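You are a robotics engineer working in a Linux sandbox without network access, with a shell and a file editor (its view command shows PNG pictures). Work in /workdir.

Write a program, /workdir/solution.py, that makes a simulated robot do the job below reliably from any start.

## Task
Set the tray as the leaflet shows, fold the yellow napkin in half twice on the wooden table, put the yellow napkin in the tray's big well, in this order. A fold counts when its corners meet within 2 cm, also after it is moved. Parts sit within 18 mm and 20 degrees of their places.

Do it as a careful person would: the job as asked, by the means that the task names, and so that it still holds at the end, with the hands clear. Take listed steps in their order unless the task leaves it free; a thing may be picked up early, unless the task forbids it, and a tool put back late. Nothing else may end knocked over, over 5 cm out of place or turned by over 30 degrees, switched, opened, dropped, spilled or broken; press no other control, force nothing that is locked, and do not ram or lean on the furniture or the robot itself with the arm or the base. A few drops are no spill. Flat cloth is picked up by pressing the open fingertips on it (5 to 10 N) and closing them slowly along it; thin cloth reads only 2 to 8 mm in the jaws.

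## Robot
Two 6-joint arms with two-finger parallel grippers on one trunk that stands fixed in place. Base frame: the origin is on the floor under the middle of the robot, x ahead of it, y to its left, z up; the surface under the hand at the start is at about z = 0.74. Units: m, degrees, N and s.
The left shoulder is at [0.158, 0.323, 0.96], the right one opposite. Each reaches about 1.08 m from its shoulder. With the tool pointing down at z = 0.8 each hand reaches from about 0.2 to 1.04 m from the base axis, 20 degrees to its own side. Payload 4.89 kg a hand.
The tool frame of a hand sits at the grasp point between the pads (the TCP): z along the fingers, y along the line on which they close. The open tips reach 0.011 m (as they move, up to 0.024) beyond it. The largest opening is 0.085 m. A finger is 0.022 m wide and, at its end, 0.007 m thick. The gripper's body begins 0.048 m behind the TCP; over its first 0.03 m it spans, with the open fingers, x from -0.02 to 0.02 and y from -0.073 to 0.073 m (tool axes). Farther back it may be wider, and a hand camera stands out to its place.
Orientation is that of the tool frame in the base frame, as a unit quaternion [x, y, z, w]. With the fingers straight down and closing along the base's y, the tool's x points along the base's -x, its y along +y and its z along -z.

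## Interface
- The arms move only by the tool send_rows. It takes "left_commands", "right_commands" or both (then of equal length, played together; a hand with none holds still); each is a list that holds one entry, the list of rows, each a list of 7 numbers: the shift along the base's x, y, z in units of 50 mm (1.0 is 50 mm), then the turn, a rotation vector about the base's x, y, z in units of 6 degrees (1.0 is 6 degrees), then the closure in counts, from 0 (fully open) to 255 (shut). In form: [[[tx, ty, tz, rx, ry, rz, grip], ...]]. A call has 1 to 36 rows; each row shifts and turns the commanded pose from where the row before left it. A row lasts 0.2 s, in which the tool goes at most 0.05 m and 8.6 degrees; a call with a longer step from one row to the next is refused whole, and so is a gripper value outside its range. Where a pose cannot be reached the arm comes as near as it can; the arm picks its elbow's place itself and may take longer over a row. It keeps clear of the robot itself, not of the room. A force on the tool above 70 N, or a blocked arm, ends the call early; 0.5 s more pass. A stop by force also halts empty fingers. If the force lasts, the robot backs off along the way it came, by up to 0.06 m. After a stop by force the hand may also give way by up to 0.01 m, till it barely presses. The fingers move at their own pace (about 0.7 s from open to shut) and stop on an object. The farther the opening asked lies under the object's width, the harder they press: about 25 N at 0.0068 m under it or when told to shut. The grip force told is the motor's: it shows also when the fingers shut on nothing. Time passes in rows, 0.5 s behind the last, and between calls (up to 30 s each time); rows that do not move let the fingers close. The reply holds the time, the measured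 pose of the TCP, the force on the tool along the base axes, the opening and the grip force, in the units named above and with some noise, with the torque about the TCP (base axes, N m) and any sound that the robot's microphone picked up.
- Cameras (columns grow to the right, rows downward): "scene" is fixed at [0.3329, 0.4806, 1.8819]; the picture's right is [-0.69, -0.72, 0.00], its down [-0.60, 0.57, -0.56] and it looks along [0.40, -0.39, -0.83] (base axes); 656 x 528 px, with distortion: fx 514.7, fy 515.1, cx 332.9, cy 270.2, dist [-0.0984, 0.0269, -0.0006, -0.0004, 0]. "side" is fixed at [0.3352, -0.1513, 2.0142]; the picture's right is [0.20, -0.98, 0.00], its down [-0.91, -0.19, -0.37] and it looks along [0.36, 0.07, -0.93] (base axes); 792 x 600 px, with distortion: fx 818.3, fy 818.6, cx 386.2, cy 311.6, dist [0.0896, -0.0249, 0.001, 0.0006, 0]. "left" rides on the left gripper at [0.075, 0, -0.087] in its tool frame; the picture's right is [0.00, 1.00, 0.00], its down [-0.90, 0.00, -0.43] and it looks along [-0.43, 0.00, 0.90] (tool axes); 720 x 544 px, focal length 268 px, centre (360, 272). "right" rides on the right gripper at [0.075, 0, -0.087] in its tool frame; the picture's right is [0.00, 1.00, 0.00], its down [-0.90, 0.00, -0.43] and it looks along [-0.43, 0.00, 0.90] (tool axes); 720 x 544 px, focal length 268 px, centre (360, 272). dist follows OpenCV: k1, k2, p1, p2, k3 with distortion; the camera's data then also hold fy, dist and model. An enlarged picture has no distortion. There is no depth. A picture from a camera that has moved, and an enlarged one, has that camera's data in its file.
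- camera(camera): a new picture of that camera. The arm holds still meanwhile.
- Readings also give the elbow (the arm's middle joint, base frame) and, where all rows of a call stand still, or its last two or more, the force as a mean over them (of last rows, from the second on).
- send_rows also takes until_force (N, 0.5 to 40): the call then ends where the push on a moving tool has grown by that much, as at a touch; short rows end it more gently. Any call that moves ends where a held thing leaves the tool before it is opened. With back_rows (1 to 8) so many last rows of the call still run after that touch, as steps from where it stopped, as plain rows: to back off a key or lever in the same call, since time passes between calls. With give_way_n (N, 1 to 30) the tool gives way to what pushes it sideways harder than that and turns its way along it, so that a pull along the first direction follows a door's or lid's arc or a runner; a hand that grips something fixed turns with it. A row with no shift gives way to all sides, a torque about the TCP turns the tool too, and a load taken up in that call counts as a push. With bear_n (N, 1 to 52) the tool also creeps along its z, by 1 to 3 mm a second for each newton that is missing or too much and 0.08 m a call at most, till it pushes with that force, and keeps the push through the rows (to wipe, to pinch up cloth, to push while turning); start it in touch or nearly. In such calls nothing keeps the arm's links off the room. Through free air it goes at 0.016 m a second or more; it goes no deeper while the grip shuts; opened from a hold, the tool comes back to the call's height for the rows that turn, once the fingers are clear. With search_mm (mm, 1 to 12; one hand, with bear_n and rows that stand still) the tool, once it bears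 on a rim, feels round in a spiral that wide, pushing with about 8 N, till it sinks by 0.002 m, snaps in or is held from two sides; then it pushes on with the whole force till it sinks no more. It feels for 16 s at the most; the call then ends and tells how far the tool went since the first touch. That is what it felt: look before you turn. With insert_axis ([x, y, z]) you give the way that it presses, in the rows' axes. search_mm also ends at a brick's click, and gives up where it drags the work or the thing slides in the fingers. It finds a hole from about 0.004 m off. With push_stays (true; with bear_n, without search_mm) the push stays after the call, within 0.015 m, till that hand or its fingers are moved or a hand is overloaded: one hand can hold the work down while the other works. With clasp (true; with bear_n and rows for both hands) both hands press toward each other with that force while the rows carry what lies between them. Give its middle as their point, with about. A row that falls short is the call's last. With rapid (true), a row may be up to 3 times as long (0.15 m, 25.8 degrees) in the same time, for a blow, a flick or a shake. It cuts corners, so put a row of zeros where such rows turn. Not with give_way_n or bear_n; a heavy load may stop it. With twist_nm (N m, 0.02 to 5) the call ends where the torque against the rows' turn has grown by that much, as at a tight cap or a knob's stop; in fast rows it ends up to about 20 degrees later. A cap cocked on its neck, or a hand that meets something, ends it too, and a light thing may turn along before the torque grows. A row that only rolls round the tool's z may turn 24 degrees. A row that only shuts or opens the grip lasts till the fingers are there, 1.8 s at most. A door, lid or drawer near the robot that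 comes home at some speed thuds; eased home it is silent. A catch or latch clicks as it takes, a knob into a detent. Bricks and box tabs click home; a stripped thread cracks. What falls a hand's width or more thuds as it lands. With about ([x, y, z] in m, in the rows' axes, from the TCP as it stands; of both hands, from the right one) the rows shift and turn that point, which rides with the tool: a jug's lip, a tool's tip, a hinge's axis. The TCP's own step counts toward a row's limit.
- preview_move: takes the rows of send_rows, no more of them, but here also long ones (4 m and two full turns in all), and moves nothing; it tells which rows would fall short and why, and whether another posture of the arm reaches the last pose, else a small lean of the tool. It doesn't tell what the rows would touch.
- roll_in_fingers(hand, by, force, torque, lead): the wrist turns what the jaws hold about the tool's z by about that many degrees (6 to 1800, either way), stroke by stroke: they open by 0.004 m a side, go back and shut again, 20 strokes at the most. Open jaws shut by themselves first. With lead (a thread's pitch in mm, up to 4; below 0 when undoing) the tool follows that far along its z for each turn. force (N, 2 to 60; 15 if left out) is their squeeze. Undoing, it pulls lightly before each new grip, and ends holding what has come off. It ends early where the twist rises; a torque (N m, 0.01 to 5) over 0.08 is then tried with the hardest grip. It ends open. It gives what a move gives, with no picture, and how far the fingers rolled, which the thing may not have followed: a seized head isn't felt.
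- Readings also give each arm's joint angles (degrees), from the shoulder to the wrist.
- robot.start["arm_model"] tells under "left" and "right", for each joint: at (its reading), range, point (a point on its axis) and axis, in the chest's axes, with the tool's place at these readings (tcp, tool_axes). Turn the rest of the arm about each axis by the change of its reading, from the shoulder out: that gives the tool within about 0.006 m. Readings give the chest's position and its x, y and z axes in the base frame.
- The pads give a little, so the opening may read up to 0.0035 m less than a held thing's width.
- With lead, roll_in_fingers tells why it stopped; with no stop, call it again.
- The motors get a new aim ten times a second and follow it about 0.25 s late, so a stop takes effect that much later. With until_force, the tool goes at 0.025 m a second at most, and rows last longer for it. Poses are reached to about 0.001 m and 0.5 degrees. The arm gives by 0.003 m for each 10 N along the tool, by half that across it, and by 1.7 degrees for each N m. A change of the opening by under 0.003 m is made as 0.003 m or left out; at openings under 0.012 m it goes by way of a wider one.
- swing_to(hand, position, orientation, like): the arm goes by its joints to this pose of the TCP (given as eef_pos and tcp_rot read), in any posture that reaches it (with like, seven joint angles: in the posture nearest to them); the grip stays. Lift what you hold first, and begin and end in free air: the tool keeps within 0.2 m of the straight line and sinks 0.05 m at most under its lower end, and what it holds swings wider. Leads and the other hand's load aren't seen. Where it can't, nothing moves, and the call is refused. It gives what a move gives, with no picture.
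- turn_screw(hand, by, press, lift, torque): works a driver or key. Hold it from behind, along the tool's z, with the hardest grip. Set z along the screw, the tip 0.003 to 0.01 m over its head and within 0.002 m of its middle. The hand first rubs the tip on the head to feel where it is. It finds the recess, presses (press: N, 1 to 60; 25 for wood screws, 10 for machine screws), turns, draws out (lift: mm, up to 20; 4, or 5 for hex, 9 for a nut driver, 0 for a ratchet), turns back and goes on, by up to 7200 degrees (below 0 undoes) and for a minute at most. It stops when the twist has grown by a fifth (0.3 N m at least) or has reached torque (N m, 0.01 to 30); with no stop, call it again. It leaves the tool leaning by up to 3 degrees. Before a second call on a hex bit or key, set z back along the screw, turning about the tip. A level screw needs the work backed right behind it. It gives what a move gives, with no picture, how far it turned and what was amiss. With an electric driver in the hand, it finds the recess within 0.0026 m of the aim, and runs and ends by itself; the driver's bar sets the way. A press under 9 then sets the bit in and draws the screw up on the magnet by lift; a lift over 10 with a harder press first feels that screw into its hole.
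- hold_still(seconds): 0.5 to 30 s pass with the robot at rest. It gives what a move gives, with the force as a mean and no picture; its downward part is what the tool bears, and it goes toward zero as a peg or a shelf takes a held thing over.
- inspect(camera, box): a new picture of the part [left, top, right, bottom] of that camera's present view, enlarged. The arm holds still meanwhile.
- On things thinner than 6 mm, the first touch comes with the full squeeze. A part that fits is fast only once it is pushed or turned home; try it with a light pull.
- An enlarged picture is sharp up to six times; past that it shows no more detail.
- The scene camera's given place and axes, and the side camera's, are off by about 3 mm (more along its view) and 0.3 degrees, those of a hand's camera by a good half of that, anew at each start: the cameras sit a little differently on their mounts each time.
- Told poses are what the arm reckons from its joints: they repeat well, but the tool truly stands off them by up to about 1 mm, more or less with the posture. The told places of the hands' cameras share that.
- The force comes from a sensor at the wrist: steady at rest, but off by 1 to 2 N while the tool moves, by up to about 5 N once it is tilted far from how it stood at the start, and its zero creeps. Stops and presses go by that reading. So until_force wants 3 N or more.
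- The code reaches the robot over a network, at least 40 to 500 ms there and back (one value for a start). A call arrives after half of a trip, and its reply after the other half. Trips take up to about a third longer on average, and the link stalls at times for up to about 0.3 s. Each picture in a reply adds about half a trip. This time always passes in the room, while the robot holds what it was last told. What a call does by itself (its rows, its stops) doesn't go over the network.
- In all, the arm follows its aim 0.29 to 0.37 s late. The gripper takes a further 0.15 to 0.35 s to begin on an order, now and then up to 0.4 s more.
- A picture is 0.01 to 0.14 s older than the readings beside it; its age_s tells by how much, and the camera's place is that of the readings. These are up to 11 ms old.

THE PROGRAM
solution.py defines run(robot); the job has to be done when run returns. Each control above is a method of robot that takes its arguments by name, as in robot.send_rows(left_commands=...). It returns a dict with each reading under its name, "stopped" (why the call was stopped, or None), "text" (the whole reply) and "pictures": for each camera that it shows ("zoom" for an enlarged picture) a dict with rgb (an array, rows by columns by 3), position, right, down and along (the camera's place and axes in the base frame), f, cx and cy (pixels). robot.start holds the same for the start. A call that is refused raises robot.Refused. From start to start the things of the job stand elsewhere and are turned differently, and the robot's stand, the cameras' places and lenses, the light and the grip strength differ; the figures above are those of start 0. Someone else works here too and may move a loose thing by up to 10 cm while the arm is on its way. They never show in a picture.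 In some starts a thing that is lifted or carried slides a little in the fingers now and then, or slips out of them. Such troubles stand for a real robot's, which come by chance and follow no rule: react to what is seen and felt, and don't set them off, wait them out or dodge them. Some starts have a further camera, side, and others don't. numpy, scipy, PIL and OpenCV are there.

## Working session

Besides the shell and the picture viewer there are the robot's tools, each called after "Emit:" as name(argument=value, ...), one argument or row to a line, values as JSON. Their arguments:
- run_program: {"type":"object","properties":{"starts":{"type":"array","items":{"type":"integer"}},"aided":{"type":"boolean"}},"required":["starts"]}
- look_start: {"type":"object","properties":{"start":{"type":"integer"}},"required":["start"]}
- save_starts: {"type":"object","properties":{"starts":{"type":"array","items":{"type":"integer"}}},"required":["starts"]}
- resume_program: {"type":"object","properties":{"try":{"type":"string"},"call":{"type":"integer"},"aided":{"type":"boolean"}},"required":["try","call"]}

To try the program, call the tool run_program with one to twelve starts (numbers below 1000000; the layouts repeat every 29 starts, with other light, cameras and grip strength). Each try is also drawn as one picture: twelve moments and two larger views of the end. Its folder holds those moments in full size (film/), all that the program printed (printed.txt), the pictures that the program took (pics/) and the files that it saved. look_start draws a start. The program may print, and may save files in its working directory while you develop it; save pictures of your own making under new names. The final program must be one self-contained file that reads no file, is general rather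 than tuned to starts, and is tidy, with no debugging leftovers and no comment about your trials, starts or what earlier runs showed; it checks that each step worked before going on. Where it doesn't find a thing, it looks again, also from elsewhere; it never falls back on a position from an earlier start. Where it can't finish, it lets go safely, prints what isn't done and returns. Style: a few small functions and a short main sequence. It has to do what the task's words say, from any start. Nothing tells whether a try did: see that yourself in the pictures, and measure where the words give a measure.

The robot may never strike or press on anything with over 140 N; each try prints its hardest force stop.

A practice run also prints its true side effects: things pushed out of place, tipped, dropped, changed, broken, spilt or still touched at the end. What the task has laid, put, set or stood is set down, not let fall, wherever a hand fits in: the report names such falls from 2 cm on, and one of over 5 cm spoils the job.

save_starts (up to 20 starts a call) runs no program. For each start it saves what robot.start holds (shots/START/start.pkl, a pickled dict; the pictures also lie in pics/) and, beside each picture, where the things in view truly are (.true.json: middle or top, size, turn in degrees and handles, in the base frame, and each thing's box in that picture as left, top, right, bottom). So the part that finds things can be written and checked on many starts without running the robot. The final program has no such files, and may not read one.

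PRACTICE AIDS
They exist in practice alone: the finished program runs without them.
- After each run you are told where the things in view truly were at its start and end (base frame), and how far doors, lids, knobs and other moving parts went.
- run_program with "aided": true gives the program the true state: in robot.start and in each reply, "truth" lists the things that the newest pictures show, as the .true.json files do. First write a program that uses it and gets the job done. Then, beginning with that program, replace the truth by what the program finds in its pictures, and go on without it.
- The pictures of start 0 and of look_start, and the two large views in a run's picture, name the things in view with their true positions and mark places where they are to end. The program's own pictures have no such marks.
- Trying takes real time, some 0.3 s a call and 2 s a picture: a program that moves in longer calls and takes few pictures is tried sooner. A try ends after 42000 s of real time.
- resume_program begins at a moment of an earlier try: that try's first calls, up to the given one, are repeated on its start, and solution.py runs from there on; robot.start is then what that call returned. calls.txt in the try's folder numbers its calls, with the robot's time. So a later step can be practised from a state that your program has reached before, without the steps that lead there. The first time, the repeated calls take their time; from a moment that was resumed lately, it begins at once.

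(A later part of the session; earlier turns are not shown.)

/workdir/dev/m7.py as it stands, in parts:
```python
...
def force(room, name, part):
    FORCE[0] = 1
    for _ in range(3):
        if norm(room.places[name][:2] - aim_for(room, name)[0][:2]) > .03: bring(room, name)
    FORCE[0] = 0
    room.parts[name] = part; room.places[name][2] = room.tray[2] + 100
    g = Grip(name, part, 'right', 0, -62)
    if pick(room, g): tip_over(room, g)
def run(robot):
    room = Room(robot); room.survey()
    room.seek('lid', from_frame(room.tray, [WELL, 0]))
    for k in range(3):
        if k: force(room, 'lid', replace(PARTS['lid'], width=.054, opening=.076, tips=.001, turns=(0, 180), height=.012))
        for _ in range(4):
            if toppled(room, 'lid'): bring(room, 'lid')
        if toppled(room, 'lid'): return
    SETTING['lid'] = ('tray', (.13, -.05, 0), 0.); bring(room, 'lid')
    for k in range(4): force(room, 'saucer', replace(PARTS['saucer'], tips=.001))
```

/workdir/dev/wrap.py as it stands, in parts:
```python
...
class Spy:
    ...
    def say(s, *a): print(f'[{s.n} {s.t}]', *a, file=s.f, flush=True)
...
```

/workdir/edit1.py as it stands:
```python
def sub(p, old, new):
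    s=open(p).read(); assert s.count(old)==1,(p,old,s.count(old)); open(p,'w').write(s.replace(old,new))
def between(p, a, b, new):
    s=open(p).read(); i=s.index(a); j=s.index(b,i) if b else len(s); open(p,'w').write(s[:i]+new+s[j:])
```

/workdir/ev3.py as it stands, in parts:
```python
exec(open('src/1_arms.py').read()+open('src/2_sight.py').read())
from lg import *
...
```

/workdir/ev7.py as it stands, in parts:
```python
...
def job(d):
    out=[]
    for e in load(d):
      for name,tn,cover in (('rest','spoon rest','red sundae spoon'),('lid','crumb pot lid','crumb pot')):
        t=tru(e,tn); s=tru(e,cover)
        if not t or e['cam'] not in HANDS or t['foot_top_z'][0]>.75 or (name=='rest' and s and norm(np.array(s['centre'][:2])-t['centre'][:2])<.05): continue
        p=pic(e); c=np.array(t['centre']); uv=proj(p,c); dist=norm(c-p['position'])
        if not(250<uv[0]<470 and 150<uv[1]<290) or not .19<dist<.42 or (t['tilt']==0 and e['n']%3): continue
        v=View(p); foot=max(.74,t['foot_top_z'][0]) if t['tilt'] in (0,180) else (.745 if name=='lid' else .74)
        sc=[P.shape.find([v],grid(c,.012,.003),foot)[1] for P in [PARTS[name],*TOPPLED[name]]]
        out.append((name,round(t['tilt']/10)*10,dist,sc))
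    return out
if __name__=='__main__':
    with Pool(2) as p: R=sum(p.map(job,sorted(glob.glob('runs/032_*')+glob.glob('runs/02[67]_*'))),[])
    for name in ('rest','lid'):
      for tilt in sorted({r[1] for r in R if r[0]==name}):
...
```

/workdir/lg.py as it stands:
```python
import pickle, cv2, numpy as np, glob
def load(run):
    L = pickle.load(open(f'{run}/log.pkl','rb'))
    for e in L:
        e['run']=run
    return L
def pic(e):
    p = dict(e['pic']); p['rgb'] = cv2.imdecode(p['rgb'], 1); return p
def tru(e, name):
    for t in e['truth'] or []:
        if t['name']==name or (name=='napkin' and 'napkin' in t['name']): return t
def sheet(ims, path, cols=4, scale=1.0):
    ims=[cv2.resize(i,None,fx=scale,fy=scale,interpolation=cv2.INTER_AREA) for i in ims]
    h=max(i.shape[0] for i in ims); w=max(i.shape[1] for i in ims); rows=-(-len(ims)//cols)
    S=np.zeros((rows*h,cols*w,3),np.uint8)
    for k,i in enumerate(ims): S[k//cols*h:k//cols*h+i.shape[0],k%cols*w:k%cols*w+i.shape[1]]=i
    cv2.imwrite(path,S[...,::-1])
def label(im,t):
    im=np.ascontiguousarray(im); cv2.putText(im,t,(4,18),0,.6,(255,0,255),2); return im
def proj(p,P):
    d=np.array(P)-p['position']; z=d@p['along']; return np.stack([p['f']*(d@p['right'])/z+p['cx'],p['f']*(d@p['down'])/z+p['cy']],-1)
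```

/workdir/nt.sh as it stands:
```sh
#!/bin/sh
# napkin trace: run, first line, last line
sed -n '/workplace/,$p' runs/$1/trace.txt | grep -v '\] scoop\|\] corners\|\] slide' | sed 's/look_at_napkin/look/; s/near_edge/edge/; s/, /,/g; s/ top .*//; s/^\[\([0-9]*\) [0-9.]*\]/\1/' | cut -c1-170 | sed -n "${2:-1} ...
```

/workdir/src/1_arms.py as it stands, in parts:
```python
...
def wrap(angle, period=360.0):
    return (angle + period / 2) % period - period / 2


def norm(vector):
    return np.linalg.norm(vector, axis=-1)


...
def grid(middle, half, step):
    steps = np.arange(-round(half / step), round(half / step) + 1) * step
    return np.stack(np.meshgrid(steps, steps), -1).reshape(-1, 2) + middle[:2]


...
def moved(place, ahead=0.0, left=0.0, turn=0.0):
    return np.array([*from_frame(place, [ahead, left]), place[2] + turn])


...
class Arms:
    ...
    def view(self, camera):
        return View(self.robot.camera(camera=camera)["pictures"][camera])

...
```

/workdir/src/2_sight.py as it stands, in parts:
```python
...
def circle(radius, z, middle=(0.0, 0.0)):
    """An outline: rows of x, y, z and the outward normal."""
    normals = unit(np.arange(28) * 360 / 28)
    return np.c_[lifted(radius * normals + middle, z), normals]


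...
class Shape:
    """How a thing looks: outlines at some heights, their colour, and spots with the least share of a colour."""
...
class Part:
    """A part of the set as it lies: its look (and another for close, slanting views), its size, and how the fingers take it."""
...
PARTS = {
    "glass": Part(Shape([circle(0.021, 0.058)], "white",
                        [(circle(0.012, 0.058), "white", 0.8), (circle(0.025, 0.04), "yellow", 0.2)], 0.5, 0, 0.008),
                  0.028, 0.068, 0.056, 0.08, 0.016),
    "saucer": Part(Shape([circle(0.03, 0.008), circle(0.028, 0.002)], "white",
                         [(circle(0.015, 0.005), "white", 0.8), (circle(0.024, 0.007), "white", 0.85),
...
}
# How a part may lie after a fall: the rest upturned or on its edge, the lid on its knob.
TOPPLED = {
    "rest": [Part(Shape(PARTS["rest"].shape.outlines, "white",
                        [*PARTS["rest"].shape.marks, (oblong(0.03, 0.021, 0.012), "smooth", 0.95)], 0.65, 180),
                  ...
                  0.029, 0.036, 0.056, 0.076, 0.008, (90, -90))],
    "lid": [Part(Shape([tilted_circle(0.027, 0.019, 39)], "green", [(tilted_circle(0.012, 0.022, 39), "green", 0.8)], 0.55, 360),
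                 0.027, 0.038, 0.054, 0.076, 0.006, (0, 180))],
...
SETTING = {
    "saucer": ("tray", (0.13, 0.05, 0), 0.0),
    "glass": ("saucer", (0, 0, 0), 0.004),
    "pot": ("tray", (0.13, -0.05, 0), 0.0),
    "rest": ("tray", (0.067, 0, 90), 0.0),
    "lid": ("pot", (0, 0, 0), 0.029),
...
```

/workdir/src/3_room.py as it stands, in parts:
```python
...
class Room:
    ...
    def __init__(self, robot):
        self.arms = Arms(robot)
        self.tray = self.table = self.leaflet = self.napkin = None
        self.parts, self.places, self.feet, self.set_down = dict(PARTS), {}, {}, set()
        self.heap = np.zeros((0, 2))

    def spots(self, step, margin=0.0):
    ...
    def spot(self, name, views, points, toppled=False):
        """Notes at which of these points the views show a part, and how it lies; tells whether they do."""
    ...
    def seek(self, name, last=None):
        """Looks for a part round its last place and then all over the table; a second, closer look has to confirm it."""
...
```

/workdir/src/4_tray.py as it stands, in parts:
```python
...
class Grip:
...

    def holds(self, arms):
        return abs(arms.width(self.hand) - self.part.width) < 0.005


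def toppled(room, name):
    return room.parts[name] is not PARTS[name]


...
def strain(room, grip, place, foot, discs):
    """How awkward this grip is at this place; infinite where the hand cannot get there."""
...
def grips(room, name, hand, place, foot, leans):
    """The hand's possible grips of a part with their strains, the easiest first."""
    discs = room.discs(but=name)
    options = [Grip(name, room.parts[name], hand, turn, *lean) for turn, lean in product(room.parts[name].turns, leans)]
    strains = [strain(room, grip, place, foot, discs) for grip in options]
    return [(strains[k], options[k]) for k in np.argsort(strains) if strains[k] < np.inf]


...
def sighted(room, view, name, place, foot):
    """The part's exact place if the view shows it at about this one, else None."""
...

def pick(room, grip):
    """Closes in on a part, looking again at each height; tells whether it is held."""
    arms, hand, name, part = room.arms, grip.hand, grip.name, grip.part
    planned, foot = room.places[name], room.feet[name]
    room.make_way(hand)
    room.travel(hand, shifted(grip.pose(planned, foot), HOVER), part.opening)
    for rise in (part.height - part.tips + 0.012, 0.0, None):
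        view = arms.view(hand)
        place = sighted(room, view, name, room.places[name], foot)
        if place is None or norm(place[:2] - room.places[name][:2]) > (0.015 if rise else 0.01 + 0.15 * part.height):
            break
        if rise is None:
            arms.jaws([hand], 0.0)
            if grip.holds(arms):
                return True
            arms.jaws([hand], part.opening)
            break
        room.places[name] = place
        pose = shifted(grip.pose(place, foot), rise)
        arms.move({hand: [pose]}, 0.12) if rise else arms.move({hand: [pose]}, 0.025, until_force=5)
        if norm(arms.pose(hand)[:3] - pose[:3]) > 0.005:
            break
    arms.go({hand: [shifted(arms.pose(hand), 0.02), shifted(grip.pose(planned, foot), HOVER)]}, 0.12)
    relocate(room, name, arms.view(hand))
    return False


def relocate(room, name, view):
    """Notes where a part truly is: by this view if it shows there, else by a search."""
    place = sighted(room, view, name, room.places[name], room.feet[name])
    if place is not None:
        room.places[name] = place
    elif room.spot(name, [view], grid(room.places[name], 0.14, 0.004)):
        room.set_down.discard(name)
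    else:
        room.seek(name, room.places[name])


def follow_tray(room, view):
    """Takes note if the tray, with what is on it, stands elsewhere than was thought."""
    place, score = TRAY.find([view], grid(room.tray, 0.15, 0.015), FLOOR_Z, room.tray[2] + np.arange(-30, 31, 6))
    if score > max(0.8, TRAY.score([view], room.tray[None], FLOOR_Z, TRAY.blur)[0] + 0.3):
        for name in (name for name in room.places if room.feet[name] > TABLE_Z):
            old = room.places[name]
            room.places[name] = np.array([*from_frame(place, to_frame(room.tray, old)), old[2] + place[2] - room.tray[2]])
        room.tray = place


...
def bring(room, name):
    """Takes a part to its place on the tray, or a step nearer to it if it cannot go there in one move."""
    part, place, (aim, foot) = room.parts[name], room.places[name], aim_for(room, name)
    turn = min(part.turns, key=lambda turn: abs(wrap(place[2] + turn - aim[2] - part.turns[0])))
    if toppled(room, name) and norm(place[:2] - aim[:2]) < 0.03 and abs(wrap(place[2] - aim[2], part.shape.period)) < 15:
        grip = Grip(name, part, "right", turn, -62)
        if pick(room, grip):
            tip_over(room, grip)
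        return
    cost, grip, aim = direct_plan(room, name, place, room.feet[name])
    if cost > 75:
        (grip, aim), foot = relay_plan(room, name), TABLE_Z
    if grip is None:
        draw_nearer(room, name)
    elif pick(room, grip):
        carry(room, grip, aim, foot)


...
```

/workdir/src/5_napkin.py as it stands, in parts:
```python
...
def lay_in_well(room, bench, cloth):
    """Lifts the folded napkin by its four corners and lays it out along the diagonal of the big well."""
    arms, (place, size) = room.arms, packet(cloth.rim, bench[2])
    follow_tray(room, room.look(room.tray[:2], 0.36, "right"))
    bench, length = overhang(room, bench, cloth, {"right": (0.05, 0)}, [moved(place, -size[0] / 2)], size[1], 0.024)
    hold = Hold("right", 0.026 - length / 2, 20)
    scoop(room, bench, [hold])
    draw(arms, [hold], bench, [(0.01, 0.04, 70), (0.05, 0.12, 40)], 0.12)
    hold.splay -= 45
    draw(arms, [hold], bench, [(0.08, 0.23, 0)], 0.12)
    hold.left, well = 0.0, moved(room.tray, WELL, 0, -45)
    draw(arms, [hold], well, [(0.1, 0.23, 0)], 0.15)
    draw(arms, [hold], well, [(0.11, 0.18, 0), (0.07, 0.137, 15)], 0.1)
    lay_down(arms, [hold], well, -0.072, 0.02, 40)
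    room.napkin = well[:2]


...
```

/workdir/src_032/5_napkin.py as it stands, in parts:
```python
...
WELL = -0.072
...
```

```bash
cd /workdir; python - <<'E'
from edit1 import *
p='src/4_tray.py'
sub(p,'''HOVER)]}, 0.12)
    relocate(room, name, arms.view(hand))
    return False
''','''HOVER)]}, 0.12)
    find_again(room, name, arms.view(hand))
    return False
''')
between(p,'def relocate','def follow_tray','')
sub(p,'def pick(room, grip):','''def find_again(room, name, view):
    """Searches for a part that is not where it was thought to be, in this view first."""
    room.set_down.discard(name)
    if not room.spot(name, [view], grid(room.places[name], 0.14, 0.004)):
        room.seek(name, room.places[name])


def relocate(room, name, view):
    """Notes where a part that was set down truly is."""
    place = sighted(room, view, name, room.places[name], room.feet[name])
    if place is None:
        find_again(room, name, view)
    else:
        room.places[name] = place


def pick(room, grip):''')
sub('src/2_sight.py','"green", 0.8)], 0.55, 360),','"green", 0.8)], 0.5, 360),')
between('dev/m7.py',"    for k in range(3):\n        if k",None,'''    SETTING['lid'] = ('tray', (.13, -.05, 0), 0.); bring(room, 'lid')
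    for k in range(4):
        try: force(room, 'saucer', replace(PARTS['saucer'], tips=.001))
        except Trouble as t: SPY.say(t); return
''')
E
./mk.sh m7
```

```text
(no output)
```

Emit:
resume_program(
  try="runs/035_start18",
  call=81,
  aided=true,
)

```text
start 18: the program ran to its end; ended at 451 s after 140 calls; force stops 0; side effects: none; picture: runs/036_start18/film.png
truly, at the start (base frame, m): small saucer middle [0.725, -0.439, 0.745], turned 110.0 degrees; small pudding glass middle [0.668, -0.271, 0.774], turned -52.0 degrees; crumb pot middle [0.945, -0.251, 0.757], turned 146.0 degrees; spoon rest middle [0.861, -0.292, 0.746], turned -54.0 degrees; crumb pot lid middle [0.794, -0.34, 0.753], turned -59.0 degrees; red sundae spoon middle [1.009, -0.395, 0.746], turned -149.0 degrees; yellow napkin middle [0.54, -0.515, 0.758], its own corners [[0.575, -0.52, 0.741], [0.569, -0.601, 0.768], [0.479, -0.566, 0.741], [0.556, -0.389, 0.744]], 30% lying open; wooden table top [0.674, -0.595, 0.74], turned -135.0 degrees; tray's big well top [0.342, -0.723, 0.745], turned -135.0 degrees; serving tray middle [0.393, -0.774, 0.749], turned -135.0 degrees; tray leaflet middle [0.865, -0.676, 0.873], turned -136.0 degrees
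truly, at the end (base frame, m): small saucer middle [0.404, -0.649, 0.759], turned 57.0 degrees; small pudding glass middle [0.668, -0.271, 0.774], turned -52.0 degrees; crumb pot middle [0.945, -0.251, 0.757], turned 146.0 degrees; spoon rest middle [0.861, -0.292, 0.746], turned -54.0 degrees; crumb pot lid middle [0.447, -0.901, 0.758], turned 67.0 degrees; red sundae spoon middle [1.009, -0.395, 0.746], turned -149.0 degrees; yellow napkin middle [0.54, -0.515, 0.758], its own corners [[0.575, -0.52, 0.741], [0.569, -0.601, 0.768], [0.478, -0.566, 0.741], [0.556, -0.389, 0.744]], 30% lying open; wooden table top [0.674, -0.595, 0.74], turned -135.0 degrees; tray's big well top [0.342, -0.723, 0.745], turned -135.0 degrees; serving tray middle [0.393, -0.774, 0.749], turned -135.0 degrees; tray leaflet middle [0.865, -0.676, 0.873], turned -136.0 degrees
```

```bash
cd /workdir; cut -c1-130 runs/036_start18/trace.txt | grep -v '^  \|sighted\|seat' | tail -22; python - <<'E'
from lg import *
L=load('runs/036_start18'); ims=[]
for e in L:
    t=tru(e,'small saucer')
    if t and 'look' in e['tag'] and 'seek' in e['tag']:
        p=pic(e); u,v=proj(p,t['centre']).astype(int); d=np.linalg.norm(np.array(t['centre'])-p['position']); r=int(.055*268/d)
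        if d<.42 and r<u<720-r and r<v<544-r: ims.append(label(cv2.resize(p['rgb'][v-r:v+r,u-r:u+r],(170,170),interpolation=cv2.INTER_CUBIC),f"{e['n']} {t['tilt']}"))
sheet(ims[:12],'pics/a.png',6,1)
E
```

```text
[18 211.2] pick lid right 315 0 0 True width 0.0141
[27 226.1] carry lid to [0.446, -0.9, 360.097] 0.745 true [0.447, -0.901, 0.758] tilt 0
[34 240.3] pick saucer right 0 0 0 True width 0.0601
[43 256.8] carry saucer to [0.367, -0.694, 685.097] 0.745 true [0.367, -0.694, 0.75] tilt 0
[50 270.9] pick saucer right 0 -62 0.0 True width 0.0596
[58 292.3] seek saucer state 0 foot 0.745 err 1.1 foot 0.745 tilt 180
[58 292.3] tipped saucer 180 [-0.063  0.014]
[65 306.9] pick saucer right 0 -62 0.0 True width 0.0592
[73 326.9] seek saucer state 0 foot 0.745 err 1.4 foot 0.745 tilt 0
[73 326.9] tipped saucer 0 [-0.067 -0.01 ]
[80 337.6] pick saucer right 315 0 0 True width 0.0592
[89 351.4] carry saucer to [0.367, -0.694, 730.097] 0.745 true [0.367, -0.694, 0.75] tilt 0
[96 365.9] pick saucer right 0 -62 0.0 True width 0.0587
[104 387.8] seek saucer state 0 foot 0.745 err 1.8 foot 0.745 tilt 0
[104 387.8] tipped saucer 0 [-0.077  0.073]
[111 397.6] pick saucer right 330 0 0 False width 0.0801
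[118 407.1] pick saucer right 330 0 0 False width 0.0801
[125 416.3] pick saucer right 330 0 0 False width 0.0801
[132 430.3] pick saucer right 0 -62 0.0 True width 0.0587
[140 450.3] seek saucer state 0 foot 0.745 err 1.8 foot 0.742 tilt 23
[140 450.3] tipped saucer 23 [-0.077  0.098]
[140 450.3] real 558
```

View /workdir/pics/a.png

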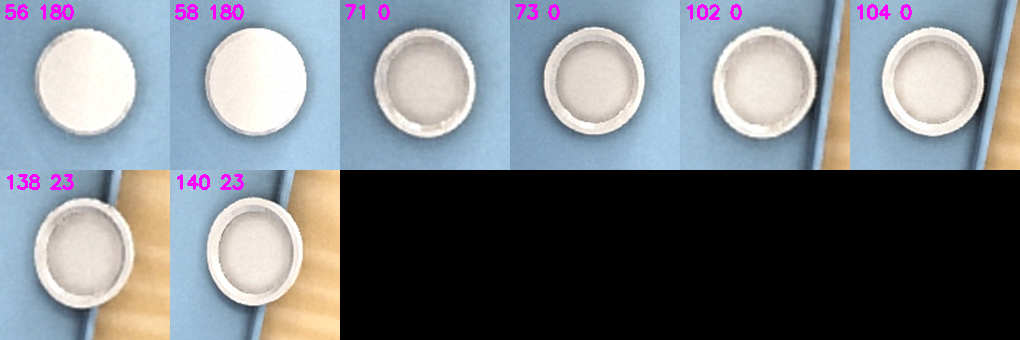

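```bash
cd /workdir; python - <<'E'
from edit1 import *
p='src/2_sight.py'
sub(p,'''# How a part may lie after a fall: the rest upturned or on its edge, the lid on its knob.
TOPPLED = {
''','''# How a part may lie after a fall: the saucer upturned, the rest upturned or on its edge, the lid on its knob.
TOPPLED = {
    "saucer": [Part(Shape(PARTS["saucer"].shape.outlines, "white",
                          [*PARTS["saucer"].shape.marks, (circle(0.0215, 0.008), "smooth", 0.9)], 0.65),
                    0.03, 0.009, 0.06, 0.08, 0.0015)],
''')
p='src/4_tray.py'
sub(p,'''    turn = min(part.turns, key=lambda turn: abs(wrap(place[2] + turn - aim[2] - part.turns[0])))
    if toppled(room, name) and norm(place[:2] - aim[:2]) < 0.03 and abs(wrap(place[2] - aim[2], part.shape.period)) < 15:
''','''    askew, turn = min((abs(wrap(place[2] + turn - aim[2] - part.turns[0])), turn) for turn in part.turns)
    if toppled(room, name) and norm(place[:2] - aim[:2]) < 0.02 and askew < 15:
''')
sub(p,'''    strains = [strain(room, grip, place, foot, discs) for grip in options]
''','''    strains = [strain(room, grip, place, foot, discs) + 20 * sum(map(grip.resembles, room.misses)) for grip in options]
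''')
sub(p,'''    def holds(self, arms):''','''    def resembles(self, other):
        return (self.name, self.hand) == (other.name, other.hand) and abs(wrap(self.turn - other.turn, 180)) < 35

    def holds(self, arms):''')
sub(p,'''            if grip.holds(arms):
                return True
''','''            if grip.holds(arms):
                room.misses.clear()
                return True
''')
sub(p,'''    find_again(room, name, arms.view(hand))
    return False
''','''    if place is not None:
        room.misses.append(grip)
    find_again(room, name, arms.view(hand))
    return False
''')
sub('src/3_room.py',"        self.heap = np.zeros((0, 2))\n","        self.heap, self.misses = np.zeros((0, 2)), []\n")
s=open('ev7.py').read()
s=s.replace("(('rest','spoon rest','red sundae spoon'),('lid','crumb pot lid','crumb pot'))","(('saucer','small saucer','small pudding glass'),)").replace("name=='rest' and s","s").replace("('rest','lid')","('saucer',)").replace("glob.glob('runs/032_*')","glob.glob('runs/03[236]_*')").replace("or (t['tilt']==0 and e['n']%3)","or (t['tilt']==0 and e['n']>200)")
open('ev8.py','w').write(s)
E
python ev8.py
```

```text
saucer 0 0.17 99 min [0.44 0.11] med [0.85 0.17] max [1.   0.21] diff to upright [-0.8] [-0.31]
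saucer 0 0.29 2 min [0.82 0.16] med [0.9  0.18] max [0.97 0.19] diff to upright [-0.78] [-0.66]
saucer 20 0.17 4 min [0.45 0.11] med [0.63 0.13] max [0.71 0.14] diff to upright [-0.57] [-0.33]
saucer 20 0.29 3 min [0.66 0.13] med [0.78 0.16] max [0.79 0.16] diff to upright [-0.63] [-0.52]
saucer 180 0.17 1 min [1. 1.] med [1. 1.] max [1. 1.] diff to upright [0.] [0.]
saucer 180 0.29 1 min [0.99 0.99] med [0.99 0.99] max [0.99 0.99] diff to upright [0.] [0.]
```

```bash
cd /workdir; python - <<'E'
from edit1 import *
sub('src/4_tray.py','''    if place is not None:
        room.misses.append(grip)
''','''    room.misses.append(grip)
''')
sub('src/5_napkin.py',"hold.left, well = 0.0, moved(room.tray, WELL, 0, -45)","hold.left, well = 0.01, moved(room.tray, WELL, 0, -45)")
E
for s in 0 2 3 5 6 18; do echo "== $s: $(grep -c 'look_at_napkin 0' runs/032_start$s/trace.txt) spreads; $(grep 'RETRY\|STOP\|out of reach' runs/032_start$s/trace.txt | cut -c1-150)"; ./nt.sh 032_start$s 1 40 | grep 'look [12]\|held' | sed 's/C \[.*\]\]//; s/held \[\[.*\]\] /held /' | tr '\n' ';' | cut -c1-520; echo; done
```

```text
== 0: 2 spreads; 
225 held [1.5,1.5];237 look 1 [101,109,1] [155,318] 0.97  03:7 12:1 01:310 32:308 02:311 13:307;257 held [2.1,2.1];269 look 2 [96,112,-1] [158,160] 0.97  03:7 12:4 01:2 32:9 02:3 13:9;286 held [84.9,3.9];296 look 2 [145,-323,6] [169,172] 0.88  03:7 12:5 01:4 32:11 02:5 13:10;

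== 2: 2 spreads; [84 147.4] STOP stopped in row 11 (left hand): the held thing left the tool; the commanded pose is now the measured one
292 held [1.6,1.6];304 look 1 [98,52,1] [158,320] 0.97  03:309 12:311 01:4 32:5 02:308 13:312;324 held [2.4,2.7];336 look 2 [98,64,0] [164,170] 0.95  03:8 12:7 01:7 32:5 02:6 13:11;353 held [85.3,2.7];363 look 2 [143,-327,4] [169,170] 0.92  03:9 12:8 01:6 32:6 02:11 13:10;

== 3: 3 spreads; 
148 held [1.6,1.6];160 look 1 [99,261,0] [158,320] 0.96  03:308 12:308 01:6 32:6 02:308 13:309;180 held [2.0,2.3];192 look 2 [95,252,-2] [158,165] 0.96  03:10 12:13 01:10 32:8 02:8 13:18;208 held [84.8,3.6];218 look 2 [151,-338,-4] [170,166] 0.93  03:8 12:13 01:9 32:6 02:11 13:14;

== 5: 3 spreads; 
213 held [1.7,1.7];225 look 1 [102,24,3] [159,320] 0.96  03:5 12:4 01:310 32:309 02:308 13:311;245 held [1.9,1.9];257 look 2 [94,25,0] [160,164] 0.97  03:4 12:6 01:6 32:5 02:1 13:7;274 held [84.7,4.1];284 look 2 [152,-340,4] [166,165] 0.96  03:5 12:7 01:7 32:10 02:6 13:8;

== 6: 3 spreads; 
328 held [1.6,1.6];340 look 1 [103,29,0] [158,320] 0.96  03:4 12:16 01:295 32:311 02:309 13:297;360 held [1.9,2.4];372 look 2 [104,26,-2] [164,165] 0.94  03:4 12:13 01:9 32:8 02:7 13:7;389 held [84.8,4.0];399 look 2 [144,-338,4] [163,165] 0.92  03:5 12:10 01:9 32:12 02:8 13:11;

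== 18: 5 spreads; 
172 held [1.5,1.5];184 look 1 [90,267,0] [172,332] 0.91  03:312 12:315 01:2 32:8 02:317 13:310;192 look 1 [124,257,-7] [160,317] 0.92  03:298 12:298 01:4 32:9 02:302 13:293;212 held [2.4,2.0];224 look 2 [100,259,1] [162,166] 0.95  03:5 12:5 01:5 32:6 02:8 13:3;240 held [85.1,4.4];250 look 2 [151,-343,4] [168,167] 0.96  03:6 12:11 01:3 32:7 02:10 13:5;
```

```bash
cd /workdir; cat > fe.py <<'E'
import sys,re,ast,glob,numpy as np
for d in sorted(sum((glob.glob(f'runs/{r}_*') for r in sys.argv[1:]),[])):
    held=None; out=[]
    for l in open(d+'/trace.txt'):
        m=re.search(r'(\[\[.*?\]\])',l)
        if not m: continue
        C=np.array(ast.literal_eval(m.group(1)))
        if 'near_edge' in l: E=C
        if '] held' in l: held=C
        if 'look_at_napkin' in l and held is not None:
            k=l.split('look_at_napkin ')[1][0]
            if C[:,1].mean()<-200: out.append(f'well spread u{np.ptp(C[:,0])} v{np.ptp(C[:,1])}')
            else:
                top=np.argsort(-E[:,2])[:2]; bot=[i for i in range(4) if i not in top]
                top=sorted(top,key=lambda i:-C[i,1]); bot=sorted(bot,key=lambda i:-C[i,1])
                out.append(f'f{k} '+(str((C[top]-C[bot])[:,:2].tolist()) if k=='1' else f'top {(C[top]-C[bot].mean(0))[:,:2].round().astype(int).tolist()} bot {(C[bot[0]]-C[bot[1]])[:2].tolist()}'))
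            held=None
    print(d[5:],' | '.join(out).replace(', ',','))
E
python fe.py 032
```

```text
032_start0 f1 [[3,-3],[0,-1]] | f2 top [[6,4],[1,0]] bot [-2,3] | well spread u5 v10
032_start18 f1 [[6,5],[0,2]] | f2 top [[2,6],[2,-2]] bot [5,3] | well spread u10 v6
032_start2 f1 [[-5,-1],[2,-3]] | f2 top [[-4,8],[0,4]] bot [-7,1] | well spread u9 v9
032_start3 f1 [[6,-1],[5,-1]] | f2 top [[6,-8],[2,-14]] bot [3,9] | well spread u15 v10
032_start5 f1 [[4,1],[-3,2]] | f2 top [[4,0],[2,-2]] bot [-3,5] | well spread u8 v7
032_start6 f1 [[3,2],[-6,-14]] | f2 top [[4,2],[4,-2]] bot [-3,9] | well spread u8 v11
032_start7 
032_start8 
```

```bash
cd /workdir; for s in 3 2 0; do ./nt.sh 032_start$s 1 40 | sed -n '/look 1/,/look 2/p' | cut -c1-110; done; ./nt.sh 032_start18 1 40 | sed -n '/held/,/look 2/p' | cut -c1-110 | head -5;  ./nt.sh 032_start6 1 40 | sed -n '/edge/,/look 1/p' | cut -c1-110 | head -4
```

```text
160 look 1 [99,261,0] [158,320] 0.96 C [[23,113,1],[28,112,5],[28,420,2],[22,421,1]] 03:308 12:308 01:6 32:6 0
170 edge [23,247,4] 152 [[336,198,1],[335,203,6],[31,176,2],[31,169,1]]
180 held [[292,180,1],[290,184,5],[-17,171,4],[-18,165,3]] [2.0,2.3]
185 edge [17,257,-2] 152 [[18,181,5],[20,192,1],[156,172,66],[154,166,68]]
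192 look 2 [95,252,-2] [158,165] 0.96 C [[16,182,3],[19,191,1],[23,179,3],[19,173,1]] 03:10 12:13 01:10 32:8 0
304 look 1 [98,52,1] [158,320] 0.97 C [[28,-99,1],[30,-102,2],[20,209,1],[25,210,1]] 03:309 12:311 01:4 32:5 0
314 edge [25,50,0] 161 [[334,-22,1],[337,-20,2],[27,-27,1],[26,-23,1]]
324 held [[292,-18,1],[294,-16,2],[-19,-26,4],[-20,-22,4]] [2.4,2.7]
329 edge [19,62,1] 150 [[20,-11,1],[26,-12,1],[156,-25,68],[154,-22,70]]
336 look 2 [98,64,0] [164,170] 0.95 C [[20,-13,1],[27,-14,1],[23,-9,4],[20,-5,2]] 03:8 12:7 01:7 32:5 02:6 13:
237 look 1 [101,109,1] [155,318] 0.97 C [[24,264,1],[26,-46,1],[26,-47,1],[27,261,7]] 03:7 12:1 01:310 32:308 
247 edge [24,104,0] 157 [[25,27,1],[336,22,1],[337,23,1],[28,31,7]]
257 held [[-19,26,5],[294,28,1],[296,29,1],[-16,30,5]] [2.1,2.1]
262 edge [17,113,-1] 151 [[155,28,72],[15,40,8],[17,35,1],[157,32,67]]
269 look 2 [96,112,-1] [158,160] 0.97 C [[17,37,3],[15,38,2],[17,35,1],[22,41,6]] 03:7 12:4 01:2 32:9 02:3 13:
172 held [[267,115,1],[-20,104,5],[-14,418,3],[302,409,8]] [1.5,1.5]
177 edge [21,258,1] 313 [[24,103,6],[154,103,74],[154,414,69],[23,414,1]]
184 look 1 [90,267,0] [172,332] 0.91 C [[24,103,3],[24,105,4],[26,420,1],[20,415,1]] 03:312 12:315 01:2 32:8 0
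192 look 1 [124,257,-7] [160,317] 0.92 C [[27,122,4],[27,127,4],[72,421,1],[64,418,1]] 03:298 12:298 01:4 32:9
202 edge [29,236,1] 158 [[332,176,4],[329,178,4],[30,169,1],[34,161,1]]
318 edge [25,25,0] 313 [[259,17,1],[285,-95,2],[22,-133,1],[29,180,1]]
328 held [[233,45,1],[264,-49,3],[-21,-132,5],[-20,177,5]] [1.6,1.6]
333 edge [29,28,1] 300 [[33,177,9],[41,-121,0],[151,-131,74],[154,177,73]]
340 look 1 [103,29,0] [158,320] 0.96 C [[26,178,5],[40,-117,0],[34,-131,3],[29,180,5]] 03:4 12:16 01:295 32:31
```

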